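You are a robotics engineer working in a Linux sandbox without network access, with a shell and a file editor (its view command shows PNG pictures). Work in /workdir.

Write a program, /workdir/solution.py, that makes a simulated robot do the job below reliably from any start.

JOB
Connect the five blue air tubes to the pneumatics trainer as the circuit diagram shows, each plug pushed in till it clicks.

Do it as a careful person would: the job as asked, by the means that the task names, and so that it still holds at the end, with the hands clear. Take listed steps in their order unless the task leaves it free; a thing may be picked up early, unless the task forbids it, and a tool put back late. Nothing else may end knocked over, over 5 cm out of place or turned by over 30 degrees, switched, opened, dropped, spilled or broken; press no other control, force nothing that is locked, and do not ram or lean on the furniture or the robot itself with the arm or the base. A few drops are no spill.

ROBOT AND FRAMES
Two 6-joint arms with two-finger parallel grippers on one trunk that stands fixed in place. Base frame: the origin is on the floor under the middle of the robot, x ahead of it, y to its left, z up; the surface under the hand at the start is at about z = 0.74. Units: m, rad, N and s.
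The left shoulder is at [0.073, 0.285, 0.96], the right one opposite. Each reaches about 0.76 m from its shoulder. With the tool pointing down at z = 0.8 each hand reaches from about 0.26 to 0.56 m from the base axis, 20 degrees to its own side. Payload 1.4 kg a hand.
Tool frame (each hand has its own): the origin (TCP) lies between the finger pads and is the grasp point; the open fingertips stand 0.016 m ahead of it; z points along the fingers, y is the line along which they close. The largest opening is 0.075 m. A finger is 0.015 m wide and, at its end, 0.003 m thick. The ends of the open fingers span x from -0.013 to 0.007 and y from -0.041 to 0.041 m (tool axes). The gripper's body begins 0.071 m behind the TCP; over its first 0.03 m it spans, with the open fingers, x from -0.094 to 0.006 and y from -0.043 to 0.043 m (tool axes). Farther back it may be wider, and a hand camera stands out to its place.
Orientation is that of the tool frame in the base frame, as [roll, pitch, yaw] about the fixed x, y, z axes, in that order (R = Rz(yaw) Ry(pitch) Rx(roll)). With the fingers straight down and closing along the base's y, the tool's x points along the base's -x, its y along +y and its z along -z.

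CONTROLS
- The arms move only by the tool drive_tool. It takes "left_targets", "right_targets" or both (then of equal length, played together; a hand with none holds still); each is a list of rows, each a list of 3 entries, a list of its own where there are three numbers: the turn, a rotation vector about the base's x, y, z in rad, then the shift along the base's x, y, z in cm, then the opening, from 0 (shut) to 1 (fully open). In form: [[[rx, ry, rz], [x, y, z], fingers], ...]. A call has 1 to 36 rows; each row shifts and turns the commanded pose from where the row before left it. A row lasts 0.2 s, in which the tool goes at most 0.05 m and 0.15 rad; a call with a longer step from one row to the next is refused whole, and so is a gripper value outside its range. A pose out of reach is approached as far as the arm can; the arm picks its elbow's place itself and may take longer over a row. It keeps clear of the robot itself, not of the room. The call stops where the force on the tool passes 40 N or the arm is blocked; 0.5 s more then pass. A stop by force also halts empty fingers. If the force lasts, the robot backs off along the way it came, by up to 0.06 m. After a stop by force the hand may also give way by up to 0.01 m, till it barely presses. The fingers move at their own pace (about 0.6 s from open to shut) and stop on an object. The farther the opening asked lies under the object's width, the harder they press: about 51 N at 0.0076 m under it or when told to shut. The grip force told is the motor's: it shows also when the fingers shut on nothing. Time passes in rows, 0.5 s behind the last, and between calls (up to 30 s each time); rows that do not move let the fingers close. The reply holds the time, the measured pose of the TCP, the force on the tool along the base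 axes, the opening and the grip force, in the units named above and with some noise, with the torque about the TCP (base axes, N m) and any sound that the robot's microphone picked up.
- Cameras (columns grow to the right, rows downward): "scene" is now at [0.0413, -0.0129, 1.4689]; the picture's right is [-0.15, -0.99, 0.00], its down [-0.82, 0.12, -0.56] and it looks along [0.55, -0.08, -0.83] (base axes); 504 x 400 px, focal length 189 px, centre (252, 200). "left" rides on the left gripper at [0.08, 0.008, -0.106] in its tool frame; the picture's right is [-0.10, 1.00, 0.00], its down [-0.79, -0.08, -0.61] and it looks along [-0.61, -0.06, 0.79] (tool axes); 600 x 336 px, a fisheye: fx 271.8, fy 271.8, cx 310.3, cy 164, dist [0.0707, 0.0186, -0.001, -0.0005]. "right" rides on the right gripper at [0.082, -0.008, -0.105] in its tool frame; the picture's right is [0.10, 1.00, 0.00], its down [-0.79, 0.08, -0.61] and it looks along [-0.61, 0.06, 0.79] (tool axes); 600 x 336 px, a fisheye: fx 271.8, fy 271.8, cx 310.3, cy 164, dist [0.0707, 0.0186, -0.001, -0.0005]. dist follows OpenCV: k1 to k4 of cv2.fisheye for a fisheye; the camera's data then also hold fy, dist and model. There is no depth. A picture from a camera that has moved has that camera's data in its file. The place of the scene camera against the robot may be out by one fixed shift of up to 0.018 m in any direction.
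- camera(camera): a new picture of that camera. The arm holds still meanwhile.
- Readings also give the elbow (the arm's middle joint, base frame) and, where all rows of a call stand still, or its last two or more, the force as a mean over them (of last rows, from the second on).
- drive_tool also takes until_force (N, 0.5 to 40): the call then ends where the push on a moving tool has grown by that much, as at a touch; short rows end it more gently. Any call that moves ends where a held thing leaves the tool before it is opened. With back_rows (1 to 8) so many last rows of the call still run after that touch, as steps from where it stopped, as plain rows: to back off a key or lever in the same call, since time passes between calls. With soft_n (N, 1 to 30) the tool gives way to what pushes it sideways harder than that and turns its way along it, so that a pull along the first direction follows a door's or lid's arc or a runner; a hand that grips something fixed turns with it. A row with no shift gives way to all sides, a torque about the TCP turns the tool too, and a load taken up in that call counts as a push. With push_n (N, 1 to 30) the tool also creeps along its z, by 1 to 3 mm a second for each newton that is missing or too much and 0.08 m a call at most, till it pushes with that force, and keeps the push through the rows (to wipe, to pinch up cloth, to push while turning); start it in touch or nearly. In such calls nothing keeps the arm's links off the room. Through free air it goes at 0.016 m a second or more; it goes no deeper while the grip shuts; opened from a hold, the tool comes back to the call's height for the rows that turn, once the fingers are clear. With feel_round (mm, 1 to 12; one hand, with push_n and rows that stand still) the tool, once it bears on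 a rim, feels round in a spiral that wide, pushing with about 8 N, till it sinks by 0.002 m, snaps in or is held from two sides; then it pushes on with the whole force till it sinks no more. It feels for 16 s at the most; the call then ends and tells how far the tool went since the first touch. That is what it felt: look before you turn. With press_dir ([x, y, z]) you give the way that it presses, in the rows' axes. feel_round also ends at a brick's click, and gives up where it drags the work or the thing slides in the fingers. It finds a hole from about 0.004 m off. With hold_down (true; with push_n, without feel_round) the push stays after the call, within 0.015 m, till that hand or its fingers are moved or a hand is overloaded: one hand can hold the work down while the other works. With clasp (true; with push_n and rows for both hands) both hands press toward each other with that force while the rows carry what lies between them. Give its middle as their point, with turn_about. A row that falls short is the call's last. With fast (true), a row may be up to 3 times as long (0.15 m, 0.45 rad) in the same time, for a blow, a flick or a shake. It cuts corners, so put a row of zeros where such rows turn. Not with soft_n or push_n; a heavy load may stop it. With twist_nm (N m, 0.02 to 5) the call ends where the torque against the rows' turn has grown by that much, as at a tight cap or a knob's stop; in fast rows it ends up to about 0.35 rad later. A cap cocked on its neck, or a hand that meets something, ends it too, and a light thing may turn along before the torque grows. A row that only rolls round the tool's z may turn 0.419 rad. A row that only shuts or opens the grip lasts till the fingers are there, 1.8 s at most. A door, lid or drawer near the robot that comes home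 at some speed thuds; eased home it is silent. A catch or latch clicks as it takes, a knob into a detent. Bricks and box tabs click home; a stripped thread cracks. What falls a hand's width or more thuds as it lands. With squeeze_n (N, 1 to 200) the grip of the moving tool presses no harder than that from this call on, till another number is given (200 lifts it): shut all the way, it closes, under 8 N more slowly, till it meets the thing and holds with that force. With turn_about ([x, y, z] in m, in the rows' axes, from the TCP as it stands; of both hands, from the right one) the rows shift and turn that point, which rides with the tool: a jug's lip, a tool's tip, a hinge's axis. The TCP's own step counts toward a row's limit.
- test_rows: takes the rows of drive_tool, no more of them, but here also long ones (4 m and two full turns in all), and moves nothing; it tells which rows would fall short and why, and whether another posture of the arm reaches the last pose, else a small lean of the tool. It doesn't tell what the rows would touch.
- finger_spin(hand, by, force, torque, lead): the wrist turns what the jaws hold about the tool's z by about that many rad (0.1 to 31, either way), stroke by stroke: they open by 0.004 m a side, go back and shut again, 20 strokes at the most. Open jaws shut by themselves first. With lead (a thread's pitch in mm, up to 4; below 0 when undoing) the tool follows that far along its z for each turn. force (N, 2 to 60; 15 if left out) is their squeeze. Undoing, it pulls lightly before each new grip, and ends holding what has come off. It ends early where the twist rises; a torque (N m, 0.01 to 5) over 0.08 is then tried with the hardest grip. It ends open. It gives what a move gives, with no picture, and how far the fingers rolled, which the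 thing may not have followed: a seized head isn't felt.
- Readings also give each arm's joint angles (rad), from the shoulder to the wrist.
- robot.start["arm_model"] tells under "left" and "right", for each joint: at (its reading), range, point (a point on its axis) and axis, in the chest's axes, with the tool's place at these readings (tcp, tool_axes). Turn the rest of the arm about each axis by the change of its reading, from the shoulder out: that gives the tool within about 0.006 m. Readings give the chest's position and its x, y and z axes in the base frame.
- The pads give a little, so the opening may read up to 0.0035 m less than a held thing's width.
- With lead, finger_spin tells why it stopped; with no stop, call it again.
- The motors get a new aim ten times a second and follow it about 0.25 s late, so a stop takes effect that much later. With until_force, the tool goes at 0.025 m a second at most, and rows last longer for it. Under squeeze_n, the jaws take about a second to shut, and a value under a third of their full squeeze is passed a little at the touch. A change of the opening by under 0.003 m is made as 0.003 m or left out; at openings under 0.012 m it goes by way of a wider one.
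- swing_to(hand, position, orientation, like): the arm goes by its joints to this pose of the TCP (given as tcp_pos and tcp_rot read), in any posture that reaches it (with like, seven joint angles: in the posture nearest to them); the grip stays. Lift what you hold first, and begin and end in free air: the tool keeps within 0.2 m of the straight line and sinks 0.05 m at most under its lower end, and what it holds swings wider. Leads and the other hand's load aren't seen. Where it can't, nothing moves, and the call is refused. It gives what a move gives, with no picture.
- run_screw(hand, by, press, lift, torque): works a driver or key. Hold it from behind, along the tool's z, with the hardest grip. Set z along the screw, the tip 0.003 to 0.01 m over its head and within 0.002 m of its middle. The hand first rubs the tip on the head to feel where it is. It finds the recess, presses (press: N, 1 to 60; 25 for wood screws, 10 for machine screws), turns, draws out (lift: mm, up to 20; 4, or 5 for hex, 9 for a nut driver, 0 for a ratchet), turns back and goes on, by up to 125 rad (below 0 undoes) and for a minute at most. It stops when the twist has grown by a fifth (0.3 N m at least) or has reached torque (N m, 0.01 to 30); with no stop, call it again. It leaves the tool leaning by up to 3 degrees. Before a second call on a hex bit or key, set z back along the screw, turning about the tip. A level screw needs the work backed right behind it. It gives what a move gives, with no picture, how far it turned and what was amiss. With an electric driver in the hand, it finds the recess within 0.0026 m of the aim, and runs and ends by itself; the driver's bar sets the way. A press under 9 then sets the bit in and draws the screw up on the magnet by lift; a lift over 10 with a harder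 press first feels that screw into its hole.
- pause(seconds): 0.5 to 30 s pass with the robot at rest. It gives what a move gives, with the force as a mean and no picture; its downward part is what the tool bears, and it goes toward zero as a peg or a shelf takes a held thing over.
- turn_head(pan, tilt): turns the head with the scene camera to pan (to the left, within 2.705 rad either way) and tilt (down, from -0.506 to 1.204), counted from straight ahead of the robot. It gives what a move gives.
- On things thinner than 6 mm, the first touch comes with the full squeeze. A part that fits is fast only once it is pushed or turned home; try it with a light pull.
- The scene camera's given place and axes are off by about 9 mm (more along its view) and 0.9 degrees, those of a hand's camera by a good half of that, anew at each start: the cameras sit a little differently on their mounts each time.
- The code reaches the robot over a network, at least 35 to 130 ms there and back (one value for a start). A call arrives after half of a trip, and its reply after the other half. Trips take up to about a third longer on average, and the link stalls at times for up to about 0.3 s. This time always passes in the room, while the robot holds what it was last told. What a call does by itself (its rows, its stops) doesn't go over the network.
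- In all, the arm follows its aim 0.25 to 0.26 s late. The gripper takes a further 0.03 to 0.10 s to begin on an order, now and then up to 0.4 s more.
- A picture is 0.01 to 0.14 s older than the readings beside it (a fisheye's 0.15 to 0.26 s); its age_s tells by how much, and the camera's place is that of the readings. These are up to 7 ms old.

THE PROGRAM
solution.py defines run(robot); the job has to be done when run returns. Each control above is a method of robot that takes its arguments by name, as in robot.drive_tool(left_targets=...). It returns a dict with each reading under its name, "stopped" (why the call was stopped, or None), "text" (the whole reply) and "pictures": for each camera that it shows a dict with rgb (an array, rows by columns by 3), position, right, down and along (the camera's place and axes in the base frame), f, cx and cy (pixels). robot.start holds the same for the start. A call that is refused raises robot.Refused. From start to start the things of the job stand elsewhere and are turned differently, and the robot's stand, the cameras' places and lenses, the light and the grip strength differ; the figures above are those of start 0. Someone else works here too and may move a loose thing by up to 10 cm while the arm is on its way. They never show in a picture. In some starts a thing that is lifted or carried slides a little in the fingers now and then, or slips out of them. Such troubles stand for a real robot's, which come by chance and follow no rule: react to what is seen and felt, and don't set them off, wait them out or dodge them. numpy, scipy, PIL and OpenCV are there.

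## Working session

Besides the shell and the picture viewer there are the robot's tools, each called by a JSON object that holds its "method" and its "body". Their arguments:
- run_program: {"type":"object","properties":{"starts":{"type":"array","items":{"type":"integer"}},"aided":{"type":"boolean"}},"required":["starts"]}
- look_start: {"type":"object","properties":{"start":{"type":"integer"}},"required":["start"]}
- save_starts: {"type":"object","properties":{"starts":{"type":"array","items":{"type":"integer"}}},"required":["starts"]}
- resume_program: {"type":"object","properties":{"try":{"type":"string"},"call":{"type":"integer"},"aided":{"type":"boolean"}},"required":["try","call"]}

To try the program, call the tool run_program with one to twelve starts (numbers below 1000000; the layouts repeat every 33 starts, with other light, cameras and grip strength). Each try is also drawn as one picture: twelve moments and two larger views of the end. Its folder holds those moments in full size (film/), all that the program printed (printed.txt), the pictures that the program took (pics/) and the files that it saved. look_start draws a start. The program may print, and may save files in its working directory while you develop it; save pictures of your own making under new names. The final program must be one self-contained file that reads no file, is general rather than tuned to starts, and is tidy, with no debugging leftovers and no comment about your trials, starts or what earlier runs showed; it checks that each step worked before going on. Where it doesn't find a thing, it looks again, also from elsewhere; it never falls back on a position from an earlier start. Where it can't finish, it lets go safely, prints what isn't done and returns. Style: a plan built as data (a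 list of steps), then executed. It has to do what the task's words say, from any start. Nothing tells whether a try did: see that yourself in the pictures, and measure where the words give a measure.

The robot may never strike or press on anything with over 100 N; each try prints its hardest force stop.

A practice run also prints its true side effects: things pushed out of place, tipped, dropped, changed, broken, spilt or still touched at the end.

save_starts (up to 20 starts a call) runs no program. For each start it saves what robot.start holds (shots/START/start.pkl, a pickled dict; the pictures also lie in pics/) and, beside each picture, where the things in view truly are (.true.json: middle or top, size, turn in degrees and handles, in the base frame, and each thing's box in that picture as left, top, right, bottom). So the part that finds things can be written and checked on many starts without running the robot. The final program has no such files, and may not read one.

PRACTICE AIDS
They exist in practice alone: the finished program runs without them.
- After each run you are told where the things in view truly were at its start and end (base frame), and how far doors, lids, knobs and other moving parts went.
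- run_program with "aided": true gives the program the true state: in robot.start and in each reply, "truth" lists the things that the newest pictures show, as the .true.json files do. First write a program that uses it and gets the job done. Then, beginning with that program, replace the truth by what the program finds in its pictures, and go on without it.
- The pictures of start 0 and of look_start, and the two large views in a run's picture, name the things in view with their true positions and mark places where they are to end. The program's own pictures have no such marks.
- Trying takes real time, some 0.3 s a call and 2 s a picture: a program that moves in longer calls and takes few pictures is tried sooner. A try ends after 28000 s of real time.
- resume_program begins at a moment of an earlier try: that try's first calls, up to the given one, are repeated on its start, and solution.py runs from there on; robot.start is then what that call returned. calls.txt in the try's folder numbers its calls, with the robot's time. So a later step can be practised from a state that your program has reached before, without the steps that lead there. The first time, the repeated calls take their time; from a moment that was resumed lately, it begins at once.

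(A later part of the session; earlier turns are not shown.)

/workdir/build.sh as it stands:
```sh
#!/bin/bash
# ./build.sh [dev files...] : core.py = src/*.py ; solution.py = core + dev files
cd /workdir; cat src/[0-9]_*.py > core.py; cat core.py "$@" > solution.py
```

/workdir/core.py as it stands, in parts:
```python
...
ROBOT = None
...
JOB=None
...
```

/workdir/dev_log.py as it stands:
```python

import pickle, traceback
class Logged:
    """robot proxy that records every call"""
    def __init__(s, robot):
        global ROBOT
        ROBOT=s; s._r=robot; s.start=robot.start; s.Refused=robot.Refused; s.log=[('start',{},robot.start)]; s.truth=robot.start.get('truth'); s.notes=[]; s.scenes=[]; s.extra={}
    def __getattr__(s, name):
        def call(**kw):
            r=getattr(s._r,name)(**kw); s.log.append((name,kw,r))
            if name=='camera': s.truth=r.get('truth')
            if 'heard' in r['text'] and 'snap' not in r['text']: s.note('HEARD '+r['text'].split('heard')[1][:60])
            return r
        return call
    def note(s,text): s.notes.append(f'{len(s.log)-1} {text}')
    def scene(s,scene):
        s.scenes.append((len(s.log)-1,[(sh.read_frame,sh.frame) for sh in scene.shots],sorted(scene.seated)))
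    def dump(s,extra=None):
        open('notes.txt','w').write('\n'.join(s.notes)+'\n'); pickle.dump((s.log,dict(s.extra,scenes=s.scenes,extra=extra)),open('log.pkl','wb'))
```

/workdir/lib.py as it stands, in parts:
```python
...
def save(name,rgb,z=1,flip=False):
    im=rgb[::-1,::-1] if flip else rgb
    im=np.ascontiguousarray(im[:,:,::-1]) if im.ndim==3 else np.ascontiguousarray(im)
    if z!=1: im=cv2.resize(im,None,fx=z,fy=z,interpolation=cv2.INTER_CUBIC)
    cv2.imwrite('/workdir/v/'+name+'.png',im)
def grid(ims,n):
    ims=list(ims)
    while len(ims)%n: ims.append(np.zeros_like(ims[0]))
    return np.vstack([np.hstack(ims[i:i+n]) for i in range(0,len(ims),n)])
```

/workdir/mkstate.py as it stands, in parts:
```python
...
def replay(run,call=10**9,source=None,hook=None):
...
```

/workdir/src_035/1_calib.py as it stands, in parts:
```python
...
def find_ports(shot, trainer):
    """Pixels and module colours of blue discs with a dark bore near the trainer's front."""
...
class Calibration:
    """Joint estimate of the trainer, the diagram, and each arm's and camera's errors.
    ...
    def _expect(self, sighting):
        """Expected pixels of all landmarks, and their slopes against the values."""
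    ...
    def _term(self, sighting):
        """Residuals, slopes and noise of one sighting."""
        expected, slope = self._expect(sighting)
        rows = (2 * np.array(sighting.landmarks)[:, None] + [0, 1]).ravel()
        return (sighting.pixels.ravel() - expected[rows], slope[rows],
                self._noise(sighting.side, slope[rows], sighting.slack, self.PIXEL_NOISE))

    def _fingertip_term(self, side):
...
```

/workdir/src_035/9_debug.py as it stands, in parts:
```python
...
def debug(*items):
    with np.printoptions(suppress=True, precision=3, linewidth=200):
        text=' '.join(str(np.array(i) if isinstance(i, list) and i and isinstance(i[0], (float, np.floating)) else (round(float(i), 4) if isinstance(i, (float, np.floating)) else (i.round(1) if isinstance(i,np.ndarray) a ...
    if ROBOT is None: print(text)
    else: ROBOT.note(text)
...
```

```bash
cd /workdir && cat > dev_cap.py <<'EOF'

class Cap(BaseException): pass
_run=run
def run(robot):
    robot=Logged(robot)
    class Capped:
        start=robot.start; Refused=robot.Refused
        def __getattr__(s,name):
            if len(robot.log)>CAP: raise Cap()
            return getattr(robot,name)
    try: _run(Capped()); robot.camera(camera='scene')
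    except Cap: print('capped')
    except Exception: debug(traceback.format_exc()); print(traceback.format_exc()[-200:])
    finally: print('calls',len(robot.log)); robot.dump(JOB.calibration.values)
EOF
echo "CAP=130" > dev_x3.py; ./build.sh dev_log.py dev_cap.py dev_x3.py; cat mkstate.py showpics.py nt.sh; python3 -c "
import lib,cv2
ims=[cv2.imread(f'runs/036_start1017/pics/{n}.png')[:,:,::-1] for n in ['008_left','011_left','013_left','016_left','018_left','021_left','023_left','072_left','078_left']]
lib.save('a',lib.grid(ims,3))
ims=[cv2.imread(f'runs/036_start1017/pics/{n}_right.png')[:,:,::-1] for n in ['028','031','033','036','038','040','043']]
lib.save('b',lib.grid(ims,3))
"
```

```text
"""replay a logged run offline up to a call and pickle the Job:  mkstate.py RUN CALL"""
import sys,pickle,types,copyreg,io,os,numpy as np
class Stop(BaseException): pass
def replay(run,call=10**9,source=None,hook=None):
    log,ex=pickle.load(open(f'/workdir/runs/{run}/log.pkl','rb'))
    m=types.ModuleType('sol'); sys.modules['sol']=m
    exec(compile(open(source or f'/workdir/runs/{run}/solution.py').read(),'sol','exec'),m.__dict__)
    out={}
    class R:
        start=log[0][2]; Refused=RuntimeError; n=0
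        def __getattr__(s,name):
            def f(**kw):
                if R.n>=min(call,len(log)-1):
                    if not out:
                        fr=sys._getframe(); loc={}
                        while fr: loc={**fr.f_locals,**loc} if fr.f_code.co_filename=='sol' else loc; fr=fr.f_back
                        job=getattr(m,'JOB',None) or loc['job']
                        for a in job.arms:
                            c=m.Arm(R,a.side)
                            for n,k,r in log[1:R.n+1]:
                                if n=='camera': continue
                                c._note(r)
                                for w,p,o in k.get(a.side+'_targets',[]): c.command=m.advanced(c.command,np.r_[np.array(p)/100,w]); c.opening=o
                                if r['stopped'] and a.side+'_targets' in k: c.command=c.read
                            a.command,a.opening=c.command,c.opening
                        out.update(job=job,loc=loc,blob=dumps(m,(job,{k:loc[k] for k in('held','port','pair') if k in loc})))
                    raise Stop
                R.n+=1; assert log[R.n][0]==name,(R.n,name,log[R.n][0]); return log[R.n][2]
            return f
    m.Logged.dump=lambda s,*a:None
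    if hook: hook(m)
    try: m.run(R())
    except Stop: pass
    return m,out
def dumps(m,obj):
    class P(pickle.Pickler):
        def persistent_id(s,o):
            if isinstance(o,m.Logged): return 'robot'
            if isinstance(o,np.ndarray) and o.size>50000: return 'none'
    f=io.BytesIO(); P(f).dump(obj); return f.getvalue()
if __name__=='__main__':
    m,out=replay(sys.argv[1],int(sys.argv[2])); open('/workdir/state.pkl','wb').write(out['blob']); print(len(out['blob']),out['job'].seated)
import sys,lib,cv2,pickle,numpy as np
log,_=pickle.load(open(f'runs/{sys.argv[1]}/log.pkl','rb')); ims=[]
for c in sys.argv[2:]:
    i=int(c)
    while log[i][0]!='camera': i-=1
    h=log[i][1]['camera']; im=np.array(log[i][2]['pictures'][h]['rgb']); im=im[::-1,::-1] if h!='scene' else cv2.resize(im[60:330,10:494],(600,336))
    im=np.ascontiguousarray(im); cv2.putText(im,f'{i} {h}',(5,20),0,0.6,(255,255,0),2); ims.append(im)
lib.save('a',lib.grid(ims,3 if len(ims)>4 else 2),1 if len(ims)>4 else 1.3)
#!/bin/bash
# nt.sh RUN FROM TO : condensed notes
awk -v a=${2:-0} -v b=${3:-99999} '$1>=a && $1<=b' runs/$1/notes.txt | grep -vE "approach|lag|at grasp|closed 0|refit|held 0|probe|pulse 22.*True|partner ok|certainty [1-9][0-9]\.|diagram" | cut -c1-${4:-170}
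```

View /workdir/v/a.png

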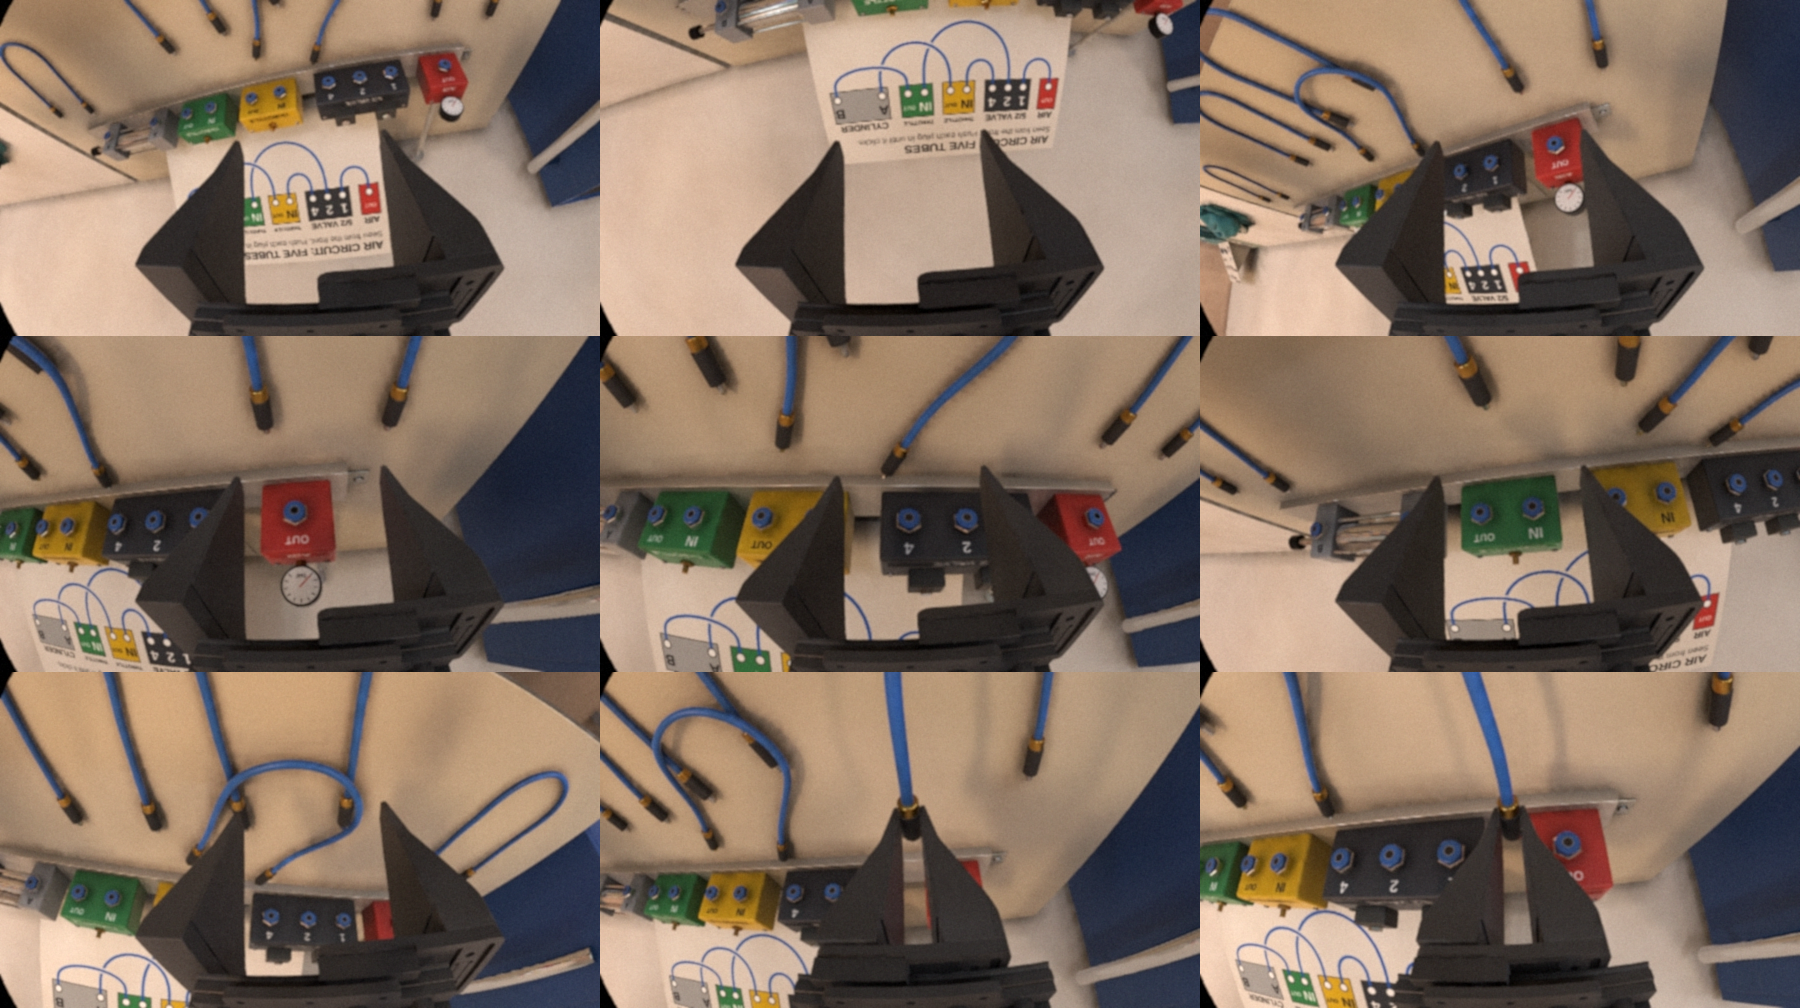

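{"method": "run_program", "body": {"starts": [1017], "aided": true}}

```text
start 1017: the program ran to its end; ended at 172 s after 130 calls; force stops 0; side effects: air tube b is still touched; picture: runs/037_start1017/film.png
truly, at the start (base frame, m): blue air tube middle [0.37, 0.444, 0.744]; tube plug middle [0.479, 0.478, 0.746], turned -94.0 degrees; tube plug middle [0.473, 0.394, 0.746], turned -94.0 degrees; blue air tube middle [0.299, 0.206, 0.744]; tube plug middle [0.392, 0.273, 0.746], turned -75.0 degrees; tube plug middle [0.413, 0.192, 0.746], turned -75.0 degrees; blue air tube middle [0.41, 0.225, 0.748]; tube plug middle [0.522, 0.222, 0.746], turned -113.0 degrees; tube plug middle [0.49, 0.145, 0.746], turned -113.0 degrees; blue air tube middle [0.328, 0.065, 0.744]; tube plug middle [0.431, 0.114, 0.746], turned -86.0 degrees; tube plug middle [0.437, 0.03, 0.746], turned -86.0 degrees; blue air tube middle [0.382, -0.226, 0.744]; tube plug middle [0.495, -0.211, 0.746], turned -104.0 degrees; tube plug middle [0.475, -0.293, 0.746], turned -104.0 degrees
truly, at the end (base frame, m): blue air tube middle [0.317, 0.415, 0.767]; tube plug middle [0.433, 0.449, 0.746], turned -93.0 degrees; tube plug middle [0.411, 0.367, 0.801], turned -90.0 degrees; blue air tube middle [0.299, 0.206, 0.744]; tube plug middle [0.392, 0.273, 0.746], turned -75.0 degrees; tube plug middle [0.413, 0.192, 0.746], turned -75.0 degrees; blue air tube middle [0.41, 0.225, 0.748]; tube plug middle [0.522, 0.222, 0.746], turned -113.0 degrees; tube plug middle [0.49, 0.145, 0.746], turned -113.0 degrees; blue air tube middle [0.328, 0.065, 0.744]; tube plug middle [0.431, 0.114, 0.746], turned -86.0 degrees; tube plug middle [0.437, 0.03, 0.746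], turned -86.0 degrees; blue air tube middle [0.382, -0.226, 0.744]; tube plug middle [0.475, -0.293, 0.746], turned -104.0 degrees; teal t-shirt middle [0.448, -0.691, 0.77], its own corners (two of the hem, then the upper outer ends) [[0.37, -0.67, 0.742], [0.437, -0.719, 0.744], [0.436, -0.776, 0.741], [0.393, -0.601, 0.741]], the middle of its top edge [0.546, -0.715, 0.749], 17% lying open; circuit diagram middle [0.718, 0.09, 0.873], turned -92.0 degrees
capped
calls 131
```

```bash
cd /workdir && export OMP_NUM_THREADS=1 OPENBLAS_NUM_THREADS=1; cut -c1-200 runs/037_start1017/notes.txt | grep -v lag | head -70; cat > t46.py <<'EOF'
import sys,mkstate,numpy as np
np.set_printoptions(suppress=True,precision=4,linewidth=200)
def hook(m):
    old=m.Calibration.learn
    def learn(s,shot,wanted):
        old(s,shot,wanted); g=shot.sighting
        res=s._term(g)[0] if g.landmarks else np.zeros(1)
        print(len(m.ROBOT.log)-1,g.side,sorted(int(i) for i in g.landmarks),'RARE' if g.slack is s.RARE_SLACK else '',np.round(np.sqrt((res**2).mean()),2),s.values[:8])
    m.Calibration.learn=learn
    o2=m.Calibration.add_fingertips
    def af(s,side,shot,c,tips):
        o2(s,side,shot,c,tips); print('   tips',tips.ravel(),s._fingertip_term(side)[0])
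    m.Calibration.add_fingertips=af
m,out=mkstate.replay(sys.argv[1],int(sys.argv[2]),sys.argv[3] if len(sys.argv)>3 else None,hook)
c=m.JOB.calibration
print(c.prior[:8]); print((c.values-c.prior)/c.spread)
EOF
python3 t46.py 037_start1017 130
```

```text
35 diagram [(0, 1), (2, 6), (3, 4), (5, 8), (7, 9)] [1.    0.962 1.    0.978 1.   ] 0.5617
45 options [('l', 1, 0.393, 0.1), ('l', 0, 0.478, 0.1), ('l', 1, 0.142, 5.4), ('l', 0, 0.221, 7.0), ('l', 1, 0.191, 8.1)]
45 GRASP [0, 1] left 1 [-0.068 -0.056  0.006] -0.0765 0.45 -0.01 0.03 0.0728 None
47 refit [ 0.126  0.262 -0.295] 0.5707 [0.647 0.657 0.992] [-1.7 -0.3 -1.8 -0.7 -0.9  0. ]
49   approach [ 1.9 -2.1 -0.1]
50 at grasp [-2.4  1.1  1.6  4.6  4.3  0.2]
51 closed 0.0106 [-0.   1.3  2.2  3.9 -2.5  0.3]
59 held 0.0104 [-2.7  0.6 -0.1  0.2 -8.7 -7. ] [-1.2  0.6  0.8  0.2 -8.9 -7. ] [1.    0.929 0.984]
64 held 0.0104 [-1.7  0.5 -1.2  0.9 -0.3  2. ] [-0.8  0.5 -1.8  0.9 -1.4  2. ] [0.65  0.956 0.955]
66   approach [1.6 0.3 0.1]
67 probe [-0.032 -0.018  0.001] [21.8  1.5 12.3] 0.0001
71   approach [ 0.1 -0.2  1. ]
73   approach [-0.226  0.126  0.45 ]
74 probe [ 5.9 -0.3 -2.6] [22.1  0.8  7.5] 0.0
78   approach [-0.4 -0.9 -1. ]
80   approach [ 0.244  0.057 -0.316]
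81 probe [ 8.9 -0.3 -3.9] [22.1 -0.1  4.6] 0.0
85   approach [ 0.168 -0.45   0.574]
86 probe [ 9.  -0.4 -4.2] [22.3 -0.5  3.7] 0.0
94 held 0.0104 [-1.  -0.7 -0.1 -0.4 -9.3 -7. ] [-0.3 -0.7 -0.1 -0.4 -9.2 -7. ] [0.997 0.872 0.94 ]
99 held 0.0104 [-1.3  0.8 -1.4  0.4 -0.2  2. ] [-0.6  0.8 -2.4  0.4 -0.7  2. ] [0.776 0.957 0.949]
101   approach [-0.3  0.1  1.3]
103   approach [-1.1 -0.1 -0.3]
104 probe [-0.027 -0.023 -0.002] [22.4  1.7 12.9] 0.0
108   approach [1.3 0.2 0.9]
109 probe [ 5.2 -0.1 -2.3] [22.8  0.7  8.6] 0.0
113   approach [ 0.394  0.298 -0.715]
114 probe [ 9.5 -0.2 -4.7] [23.   0.3  4.3] 0.0
118   approach [ 0.7 -1.2  0.8]
120   approach [-0.5  0.2 -2. ]
122   approach [-0.117  0.606  0.055]
123 probe [ 9.7 -0.2 -5.1] [22.9  0.7  2.5] 0.0
7 left [2, 3, 10, 11, 12, 13, 14, 15, 16]  0.07 [ 0.5397  0.4443  0.7849 -0.0026  0.1695 -0.3588  0.1123 -0.0281]
9 left [10, 11, 12, 13, 14, 15, 16, 17, 18, 19]  0.19 [ 0.5372  0.4498  0.7849  0.0006  0.1719 -0.357   0.1118 -0.0261]
   tips [235.8502 141.418  383.9535 129.9241] [-0.0356 -0.0807  0.0309  0.087 ]
11 left [2, 3, 10, 11, 12, 13, 14]  0.1 [ 0.5398  0.4503  0.7837  0.0014  0.1723 -0.3568  0.1119 -0.027 ]
   tips [235.8503 141.4086 383.9431 129.8778] [-0.0513 -0.0896  0.0513  0.113 ]
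13 left [2, 3, 5, 12, 13, 14, 15, 16, 17, 18, 19]  0.38 [ 0.5394  0.4497  0.7836  0.0024  0.1719 -0.3574  0.1115 -0.0311]
   tips [235.8503 141.4061 383.942  129.8782] [-0.0142 -0.0599  0.0032  0.1162]
15 left [3, 7, 16, 17, 18, 19]  0.17 [ 0.5392  0.4497  0.7835  0.0016  0.1718 -0.3577  0.1114 -0.0319]
   tips [235.8503 141.4056 383.942  129.8782] [-0.0567 -0.0661  0.0412  0.1143]
17 left [3, 5, 7, 10, 18, 19]  0.15 [ 0.5391  0.4498  0.7835  0.0019  0.172  -0.3577  0.1112 -0.0321]
   tips [235.8503 141.4056 383.942  129.8782] [-0.0894 -0.0771  0.0504  0.1141]
19 left [2, 3, 7, 16, 17, 18, 19]  0.94 [ 0.5389  0.4497  0.7836  0.0023  0.1719 -0.3578  0.1111 -0.0323]
   tips [235.8504 141.3937 383.9326 129.8848] [-0.1915 -0.1098  0.1655  0.0819]
23 right [5, 7, 14, 15, 16, 17, 18, 19]  0.13 [ 0.5399  0.449   0.7837 -0.0039  0.172  -0.3578  0.1113 -0.0322]
25 right [2, 3, 10, 11, 12, 13, 14, 15, 16, 17, 18, 19]  0.09 [ 0.5397  0.4492  0.7838 -0.0024  0.172  -0.3578  0.1114 -0.0324]
   tips [233.1177 117.4865 396.6893 131.7847] [-0.0012 -0.0107  0.0168 -0.0049]
27 right [13, 14, 15, 16, 17, 18, 19]  0.45 [ 0.5395  0.4494  0.7841 -0.0003  0.1719 -0.3579  0.1115 -0.0326]
   tips [233.0946 117.4533 396.6799 131.7422] [ 0.0187  0.0122  0.0171 -0.0367]
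29 right [5, 7, 10, 11, 12, 13, 14, 19]  0.73 [ 0.5397  0.449   0.7837 -0.0016  0.1719 -0.358   0.1116 -0.0329]
   tips [233.0951 117.4487 396.6781 131.7392] [-0.0186  0.0171  0.1158 -0.0342]
31 right [7, 10, 11, 12, 13, 14, 15]  1.04 [ 0.5395  0.4491  0.7836 -0.0012  0.172  -0.358   0.1114 -0.0328]
   tips [233.0956 117.4459 396.683  131.7367] [ 0.0264  0.0283  0.0487 -0.0166]
33 right [2, 3, 5, 15, 16, 17]  0.57 [ 0.5395  0.4491  0.7834 -0.0016  0.172  -0.358   0.1113 -0.0326]
   tips [233.0957 117.4453 396.6815 131.7382] [ 0.0146  0.0207  0.0552 -0.0157]
35 right [5, 10, 11, 12, 13, 14, 15]  0.14 [ 0.5395  0.4491  0.7834 -0.0015  0.172  -0.358   0.1113 -0.0326]
   tips [233.0957 117.4453 396.6815 131.7381] [ 0.0229  0.0321  0.0442 -0.0241]
39 left [2]  0.29 [ 0.5393  0.4491  0.7835 -0.0012  0.172  -0.358   0.1113 -0.0326]
41 left []  0.0 [ 0.5393  0.4491  0.7835 -0.0012  0.172  -0.358   0.1113 -0.0326]
43 left [2, 3]  0.4 [ 0.5391  0.4491  0.7835 -0.001   0.1719 -0.3579  0.1114 -0.0327]
45 left [2, 3]  0.73 [ 0.5391  0.4492  0.7835 -0.001   0.172  -0.358   0.1114 -0.0326]
47 left [3, 5]  0.45 [ 0.5392  0.4493  0.7834 -0.0011  0.1721 -0.358   0.1113 -0.0322]
59 left [3, 5, 7]  0.63 [ 0.5392  0.4492  0.7835 -0.0012  0.172  -0.3579  0.1113 -0.0322]
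64 left [2, 3, 5]  0.47 [ 0.5392  0.4492  0.7835 -0.0012  0.172  -0.3579  0.1113 -0.0324]
94 left [5, 7]  0.79 [ 0.5392  0.4492  0.7835 -0.0011  0.172  -0.358   0.1114 -0.0326]
99 left [2, 3, 5]  0.5 [ 0.5392  0.4492  0.7835 -0.0011  0.172  -0.358   0.1114 -0.0327]
capped
calls 131
[ 0.535  0.425  0.785  0.     0.157 -0.3    0.112  0.   ]
[ 0.1412  0.8056 -0.7675 -0.0908  0.7481 -0.5797 -0.3119 -0.5442  0.5868  0.7219 -0.3096  0.5159  1.0355  0.2794  0.2157 -0.6052  0.3345  0.075   0.5838 -0.6726 -0.2373  0.0645  0.7742 -0.4228
  0.004  -0.1113  0.0042 -0.4977 -0.0509  0.6061  0.0787 -0.8146  0.3913  0.2501 -0.142  -0.1098 -0.0075  0.1423 -0.2522  0.108   0.4665 -0.5072 -0.0271 -0.6259  1.1192  1.8988]
```

```bash
cd /workdir && export OMP_NUM_THREADS=1 OPENBLAS_NUM_THREADS=1; cat > t47.py <<'EOF'
import sys,mkstate,numpy as np,lib,cv2
np.set_printoptions(suppress=True,precision=2,linewidth=200)
ims=[]
def hook(m):
    old=m.Calibration._detect
    def det(s,shot,wanted):
        found,odds=old(s,shot,wanted)
        f,c=m.find_ports(shot,s.trainer)
        print(len(m.ROBOT.log)-1,len(f),list(c),f.round().tolist())
        im=cv2.resize(shot.rgb.astype(np.uint8),None,fx=1.5,fy=1.5,interpolation=cv2.INTER_CUBIC)
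        for p in found: cv2.circle(im,tuple(int(v) for v in (p+0.5)*1.5),8,(0,255,0),1)
        for p in s._expect(shot.sighting)[0].reshape(-1,2): cv2.drawMarker(im,tuple(int(v) for v in (p+0.5)*1.5),(255,0,255),0,6)
        ims.append(im)
        return found,odds
    m.Calibration._detect=det
    oa=m.associate
    def a(*x):
        r=oa(*x); print('   ',round(float(r[0]),1),[(int(i),int(j)) for i,j in r[1]]); return r
    m.associate=a
m,out=mkstate.replay(sys.argv[1],int(sys.argv[2]),sys.argv[3] if len(sys.argv)>3 else None,hook)
lib.save('a',lib.grid([ims[i] for i in (0,1,4,6)],2))
EOF
python3 t47.py 037_start1017 15
```

```text
7 4 [np.str_('grey'), np.str_('grey'), np.str_('grey'), np.str_('yellow')] [[390.0, 69.0], [327.0, 79.0], [359.0, 74.0], [278.0, 89.0]]
    64.1 [(16, 7), (15, 11), (14, 12), (13, 9), (12, 6), (11, 8), (10, 10), (5, 3), (3, 2), (2, 0)]
    64.1 [(16, 7), (15, 11), (14, 12), (13, 9), (12, 6), (11, 8), (10, 10), (5, 3), (3, 2), (2, 0)]
7 4 [np.str_('grey'), np.str_('grey'), np.str_('grey'), np.str_('red')] [[327.0, 79.0], [390.0, 69.0], [359.0, 74.0], [445.0, 62.0]]
    67.3 [(13, 8), (12, 5), (11, 6), (14, 11), (15, 10), (16, 7), (10, 9), (2, 1), (3, 2)]
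    67.3 [(13, 8), (12, 5), (11, 6), (14, 11), (15, 10), (16, 7), (10, 9), (2, 1), (3, 2)]
9 1 [np.str_('grey')] [[116.0, 8.0]]
    76.9 [(11, 6), (10, 8), (12, 3), (13, 7), (14, 9), (15, 10), (16, 5), (17, 4), (18, 2), (19, 1)]
    76.4 [(10, 8), (11, 6), (12, 3), (13, 7), (14, 9), (15, 10), (16, 5), (17, 4), (18, 2), (19, 1)]
9 1 [np.str_('grey')] [[116.0, 8.0]]
    91.1 [(10, 6), (11, 5), (12, 3), (13, 8), (14, 9), (15, 10), (16, 7), (17, 4), (18, 2), (19, 1)]
    90.7 [(10, 6), (11, 5), (12, 3), (13, 8), (14, 9), (15, 10), (16, 7), (17, 4), (18, 2), (19, 1)]
11 3 [np.str_('red'), np.str_('grey'), np.str_('grey')] [[353.0, 142.0], [289.0, 160.0], [258.0, 169.0]]
    48.4 [(10, 6), (11, 4), (12, 3), (13, 5), (3, 2), (2, 1), (14, 7)]
    47.5 [(14, 7), (13, 5), (12, 3), (11, 4), (10, 6), (3, 2), (2, 1)]
11 3 [np.str_('red'), np.str_('grey'), np.str_('grey')] [[353.0, 142.0], [289.0, 160.0], [258.0, 169.0]]
    58.1 [(10, 6), (11, 4), (12, 3), (13, 5), (3, 2), (2, 1), (14, 7)]
    56.8 [(14, 7), (13, 5), (12, 3), (11, 4), (10, 6), (3, 2), (2, 1)]
13 6 [np.str_('red'), np.str_('grey'), np.str_('grey'), np.str_('grey'), np.str_('yellow'), np.str_('grey')] [[294.0, 174.0], [198.0, 180.0], [153.0, 183.0], [114.0, 185.0], [65.0, 188.0], [41.0, 189.0]]
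    87.0 [(13, 10), (15, 13), (14, 12), (12, 8), (16, 11), (17, 9), (18, 7), (19, 6), (3, 2), (2, 1), (5, 4)]
    85.6 [(3, 2), (2, 1), (14, 12), (13, 10), (12, 8), (15, 13), (16, 11), (17, 9), (18, 7), (19, 6), (5, 4)]
13 6 [np.str_('red'), np.str_('grey'), np.str_('grey'), np.str_('grey'), np.str_('yellow'), np.str_('grey')] [[294.0, 174.0], [198.0, 180.0], [153.0, 183.0], [114.0, 185.0], [65.0, 188.0], [41.0, 189.0]]
    103.2 [(15, 13), (14, 12), (16, 11), (17, 9), (18, 7), (13, 10), (12, 8), (19, 6), (3, 2), (2, 1), (5, 4)]
    101.5 [(15, 13), (14, 12), (16, 11), (17, 9), (18, 7), (13, 10), (12, 8), (19, 6), (3, 2), (2, 1), (5, 4)]
15 6 [np.str_('grey'), np.str_('grey'), np.str_('yellow'), np.str_('red'), np.str_('green'), np.str_('grey')] [[308.0, 182.0], [366.0, 181.0], [159.0, 180.0], [496.0, 180.0], [89.0, 178.0], [53.0, 177.0]]
    55.7 [(17, 9), (16, 8), (18, 7), (19, 6), (3, 1), (7, 4)]
    52.9 [(16, 8), (17, 9), (18, 7), (19, 6), (7, 4), (3, 1)]
  File "/workdir/mkstate.py", line 40, in dumps
    f=io.BytesIO(); P(f).dump(obj); return f.getvalue()
                    ~~~~~~~~~^^^^^
AttributeError: Can't get local object 'run.<locals>.Capped'

calls 16
```

View /workdir/v/a.png

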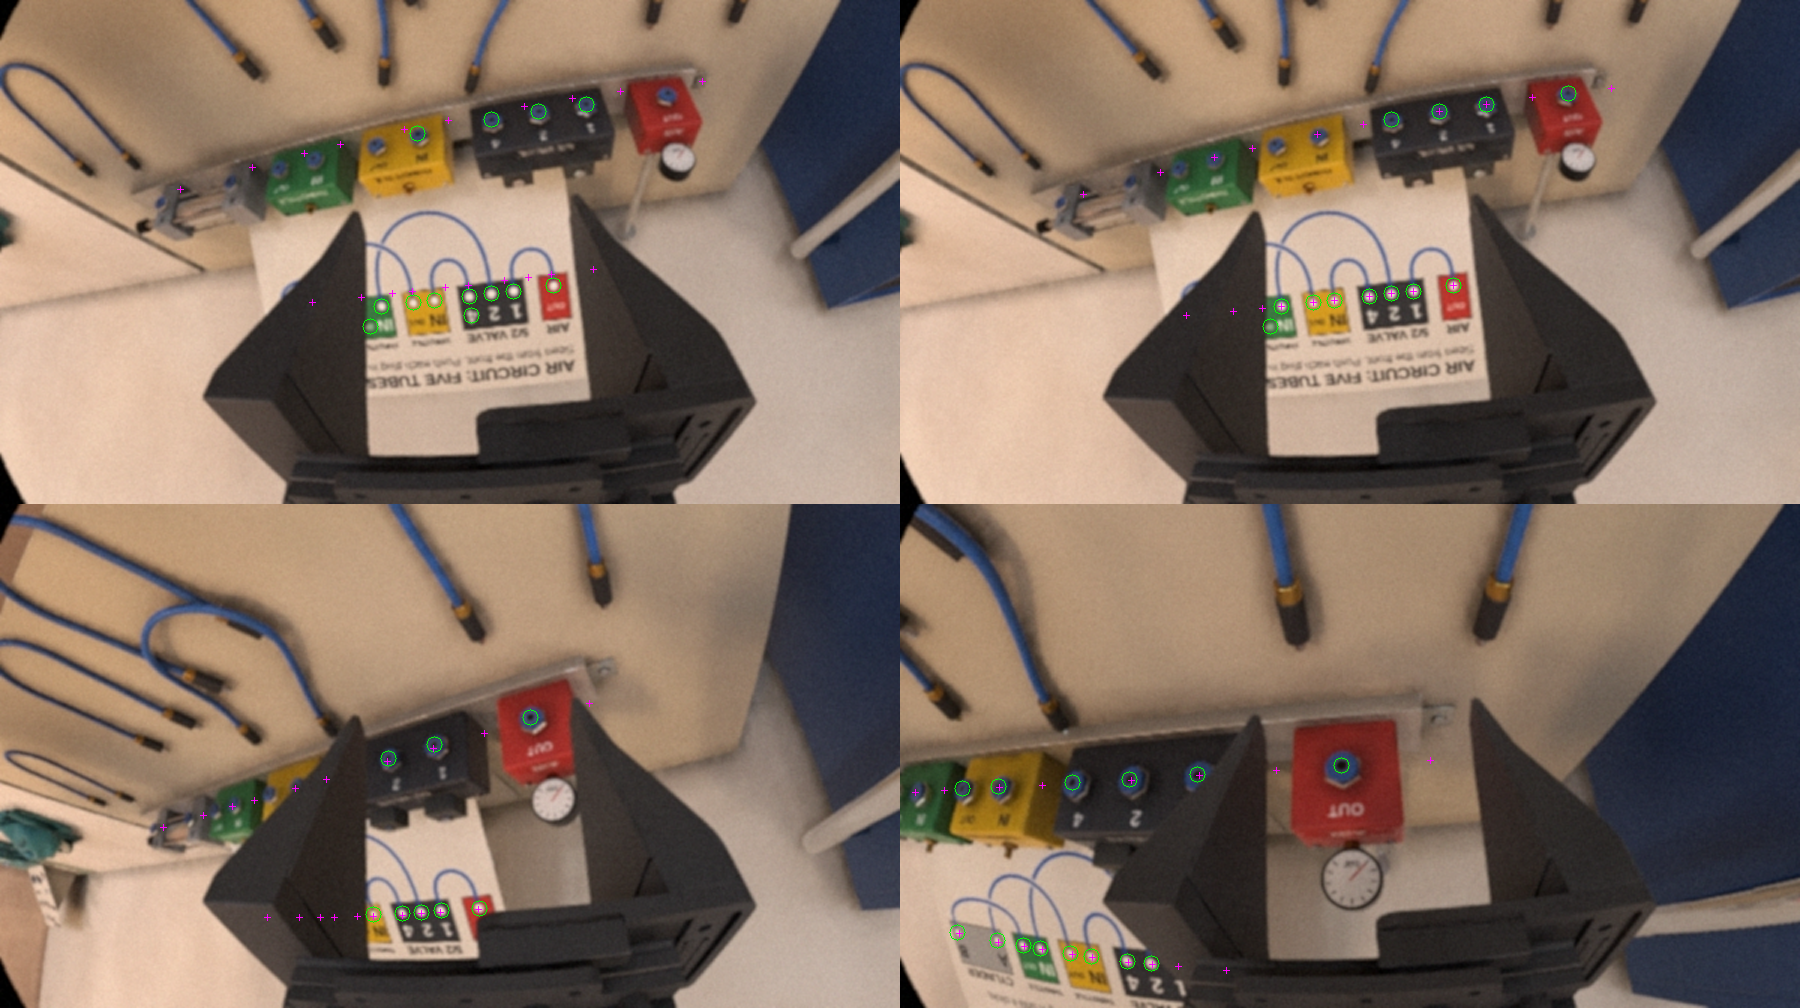

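```bash
cd /workdir && cat ed.py; ls runs | wc -l; ls runs/*/log.pkl | wc -l; ls runs/*/log.pkl | cut -d/ -f2 | cut -d_ -f1 | uniq -c | tr '\n' ' '; for r in runs/035_* runs/036_*; do echo -n "$(tail -1 $r/calls.txt | cut -d' ' -f1,2) ; "; done; echo; for r in runs/029_* runs/03[0-4]_*; do echo -n "$(tail -1 $r/calls.txt | cut -d' ' -f2) "; done; diff -r src src_035 && echo same
```

```text
def sub(path,old,new):
    s=open(path).read(); assert s.count(old)==1,(path,old[:60],s.count(old)); open(path,'w').write(s.replace(old,new))
def between(path,start,end,new):
    s=open(path).read(); assert s.count(start)==1,(start,s.count(start)); a=s.index(start); b=s.index(end,a) if end else len(s); open(path,'w').write(s[:a]+new+s[b:])
105
77
      1 006       2 007       1 008       1 009       1 010       1 011       1 012       1 013       1 015       1 016       2 017      12 018       2 019       1 020       4 022       5 023       1 024       1 025       1 026       1 027       1 028       6 029       9 030       9 031       9 032       1 034       1 037 598 743.4 ; 564 709.9 ; 456 574.2 ; 496 617.6 ; 490 632.0 ; 449 559.1 ; 465 613.1 ; 467 615.5 ; 438 579.7 ; 507 655.1 ; 503 630.3 ; 536 690.0 ; 449 557.2 ; 15235 19763.9 ; 480 636.4 ; 514 657.4 ; 502 648.5 ; 462 577.0 ; 
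712.2 605.4 571.3 726.4 563.5 598.8 567.4 640.4 675.1 620.4 667.7 935.4 640.4 616.5 564.5 561.1 642.7 563.7 708.8 619.9 573.8 661.5 706.0 625.1 662.1 751.6 543.2 599.5 658.5 846.0 645.6 600.6 550.2 104.2 180.5 same
```

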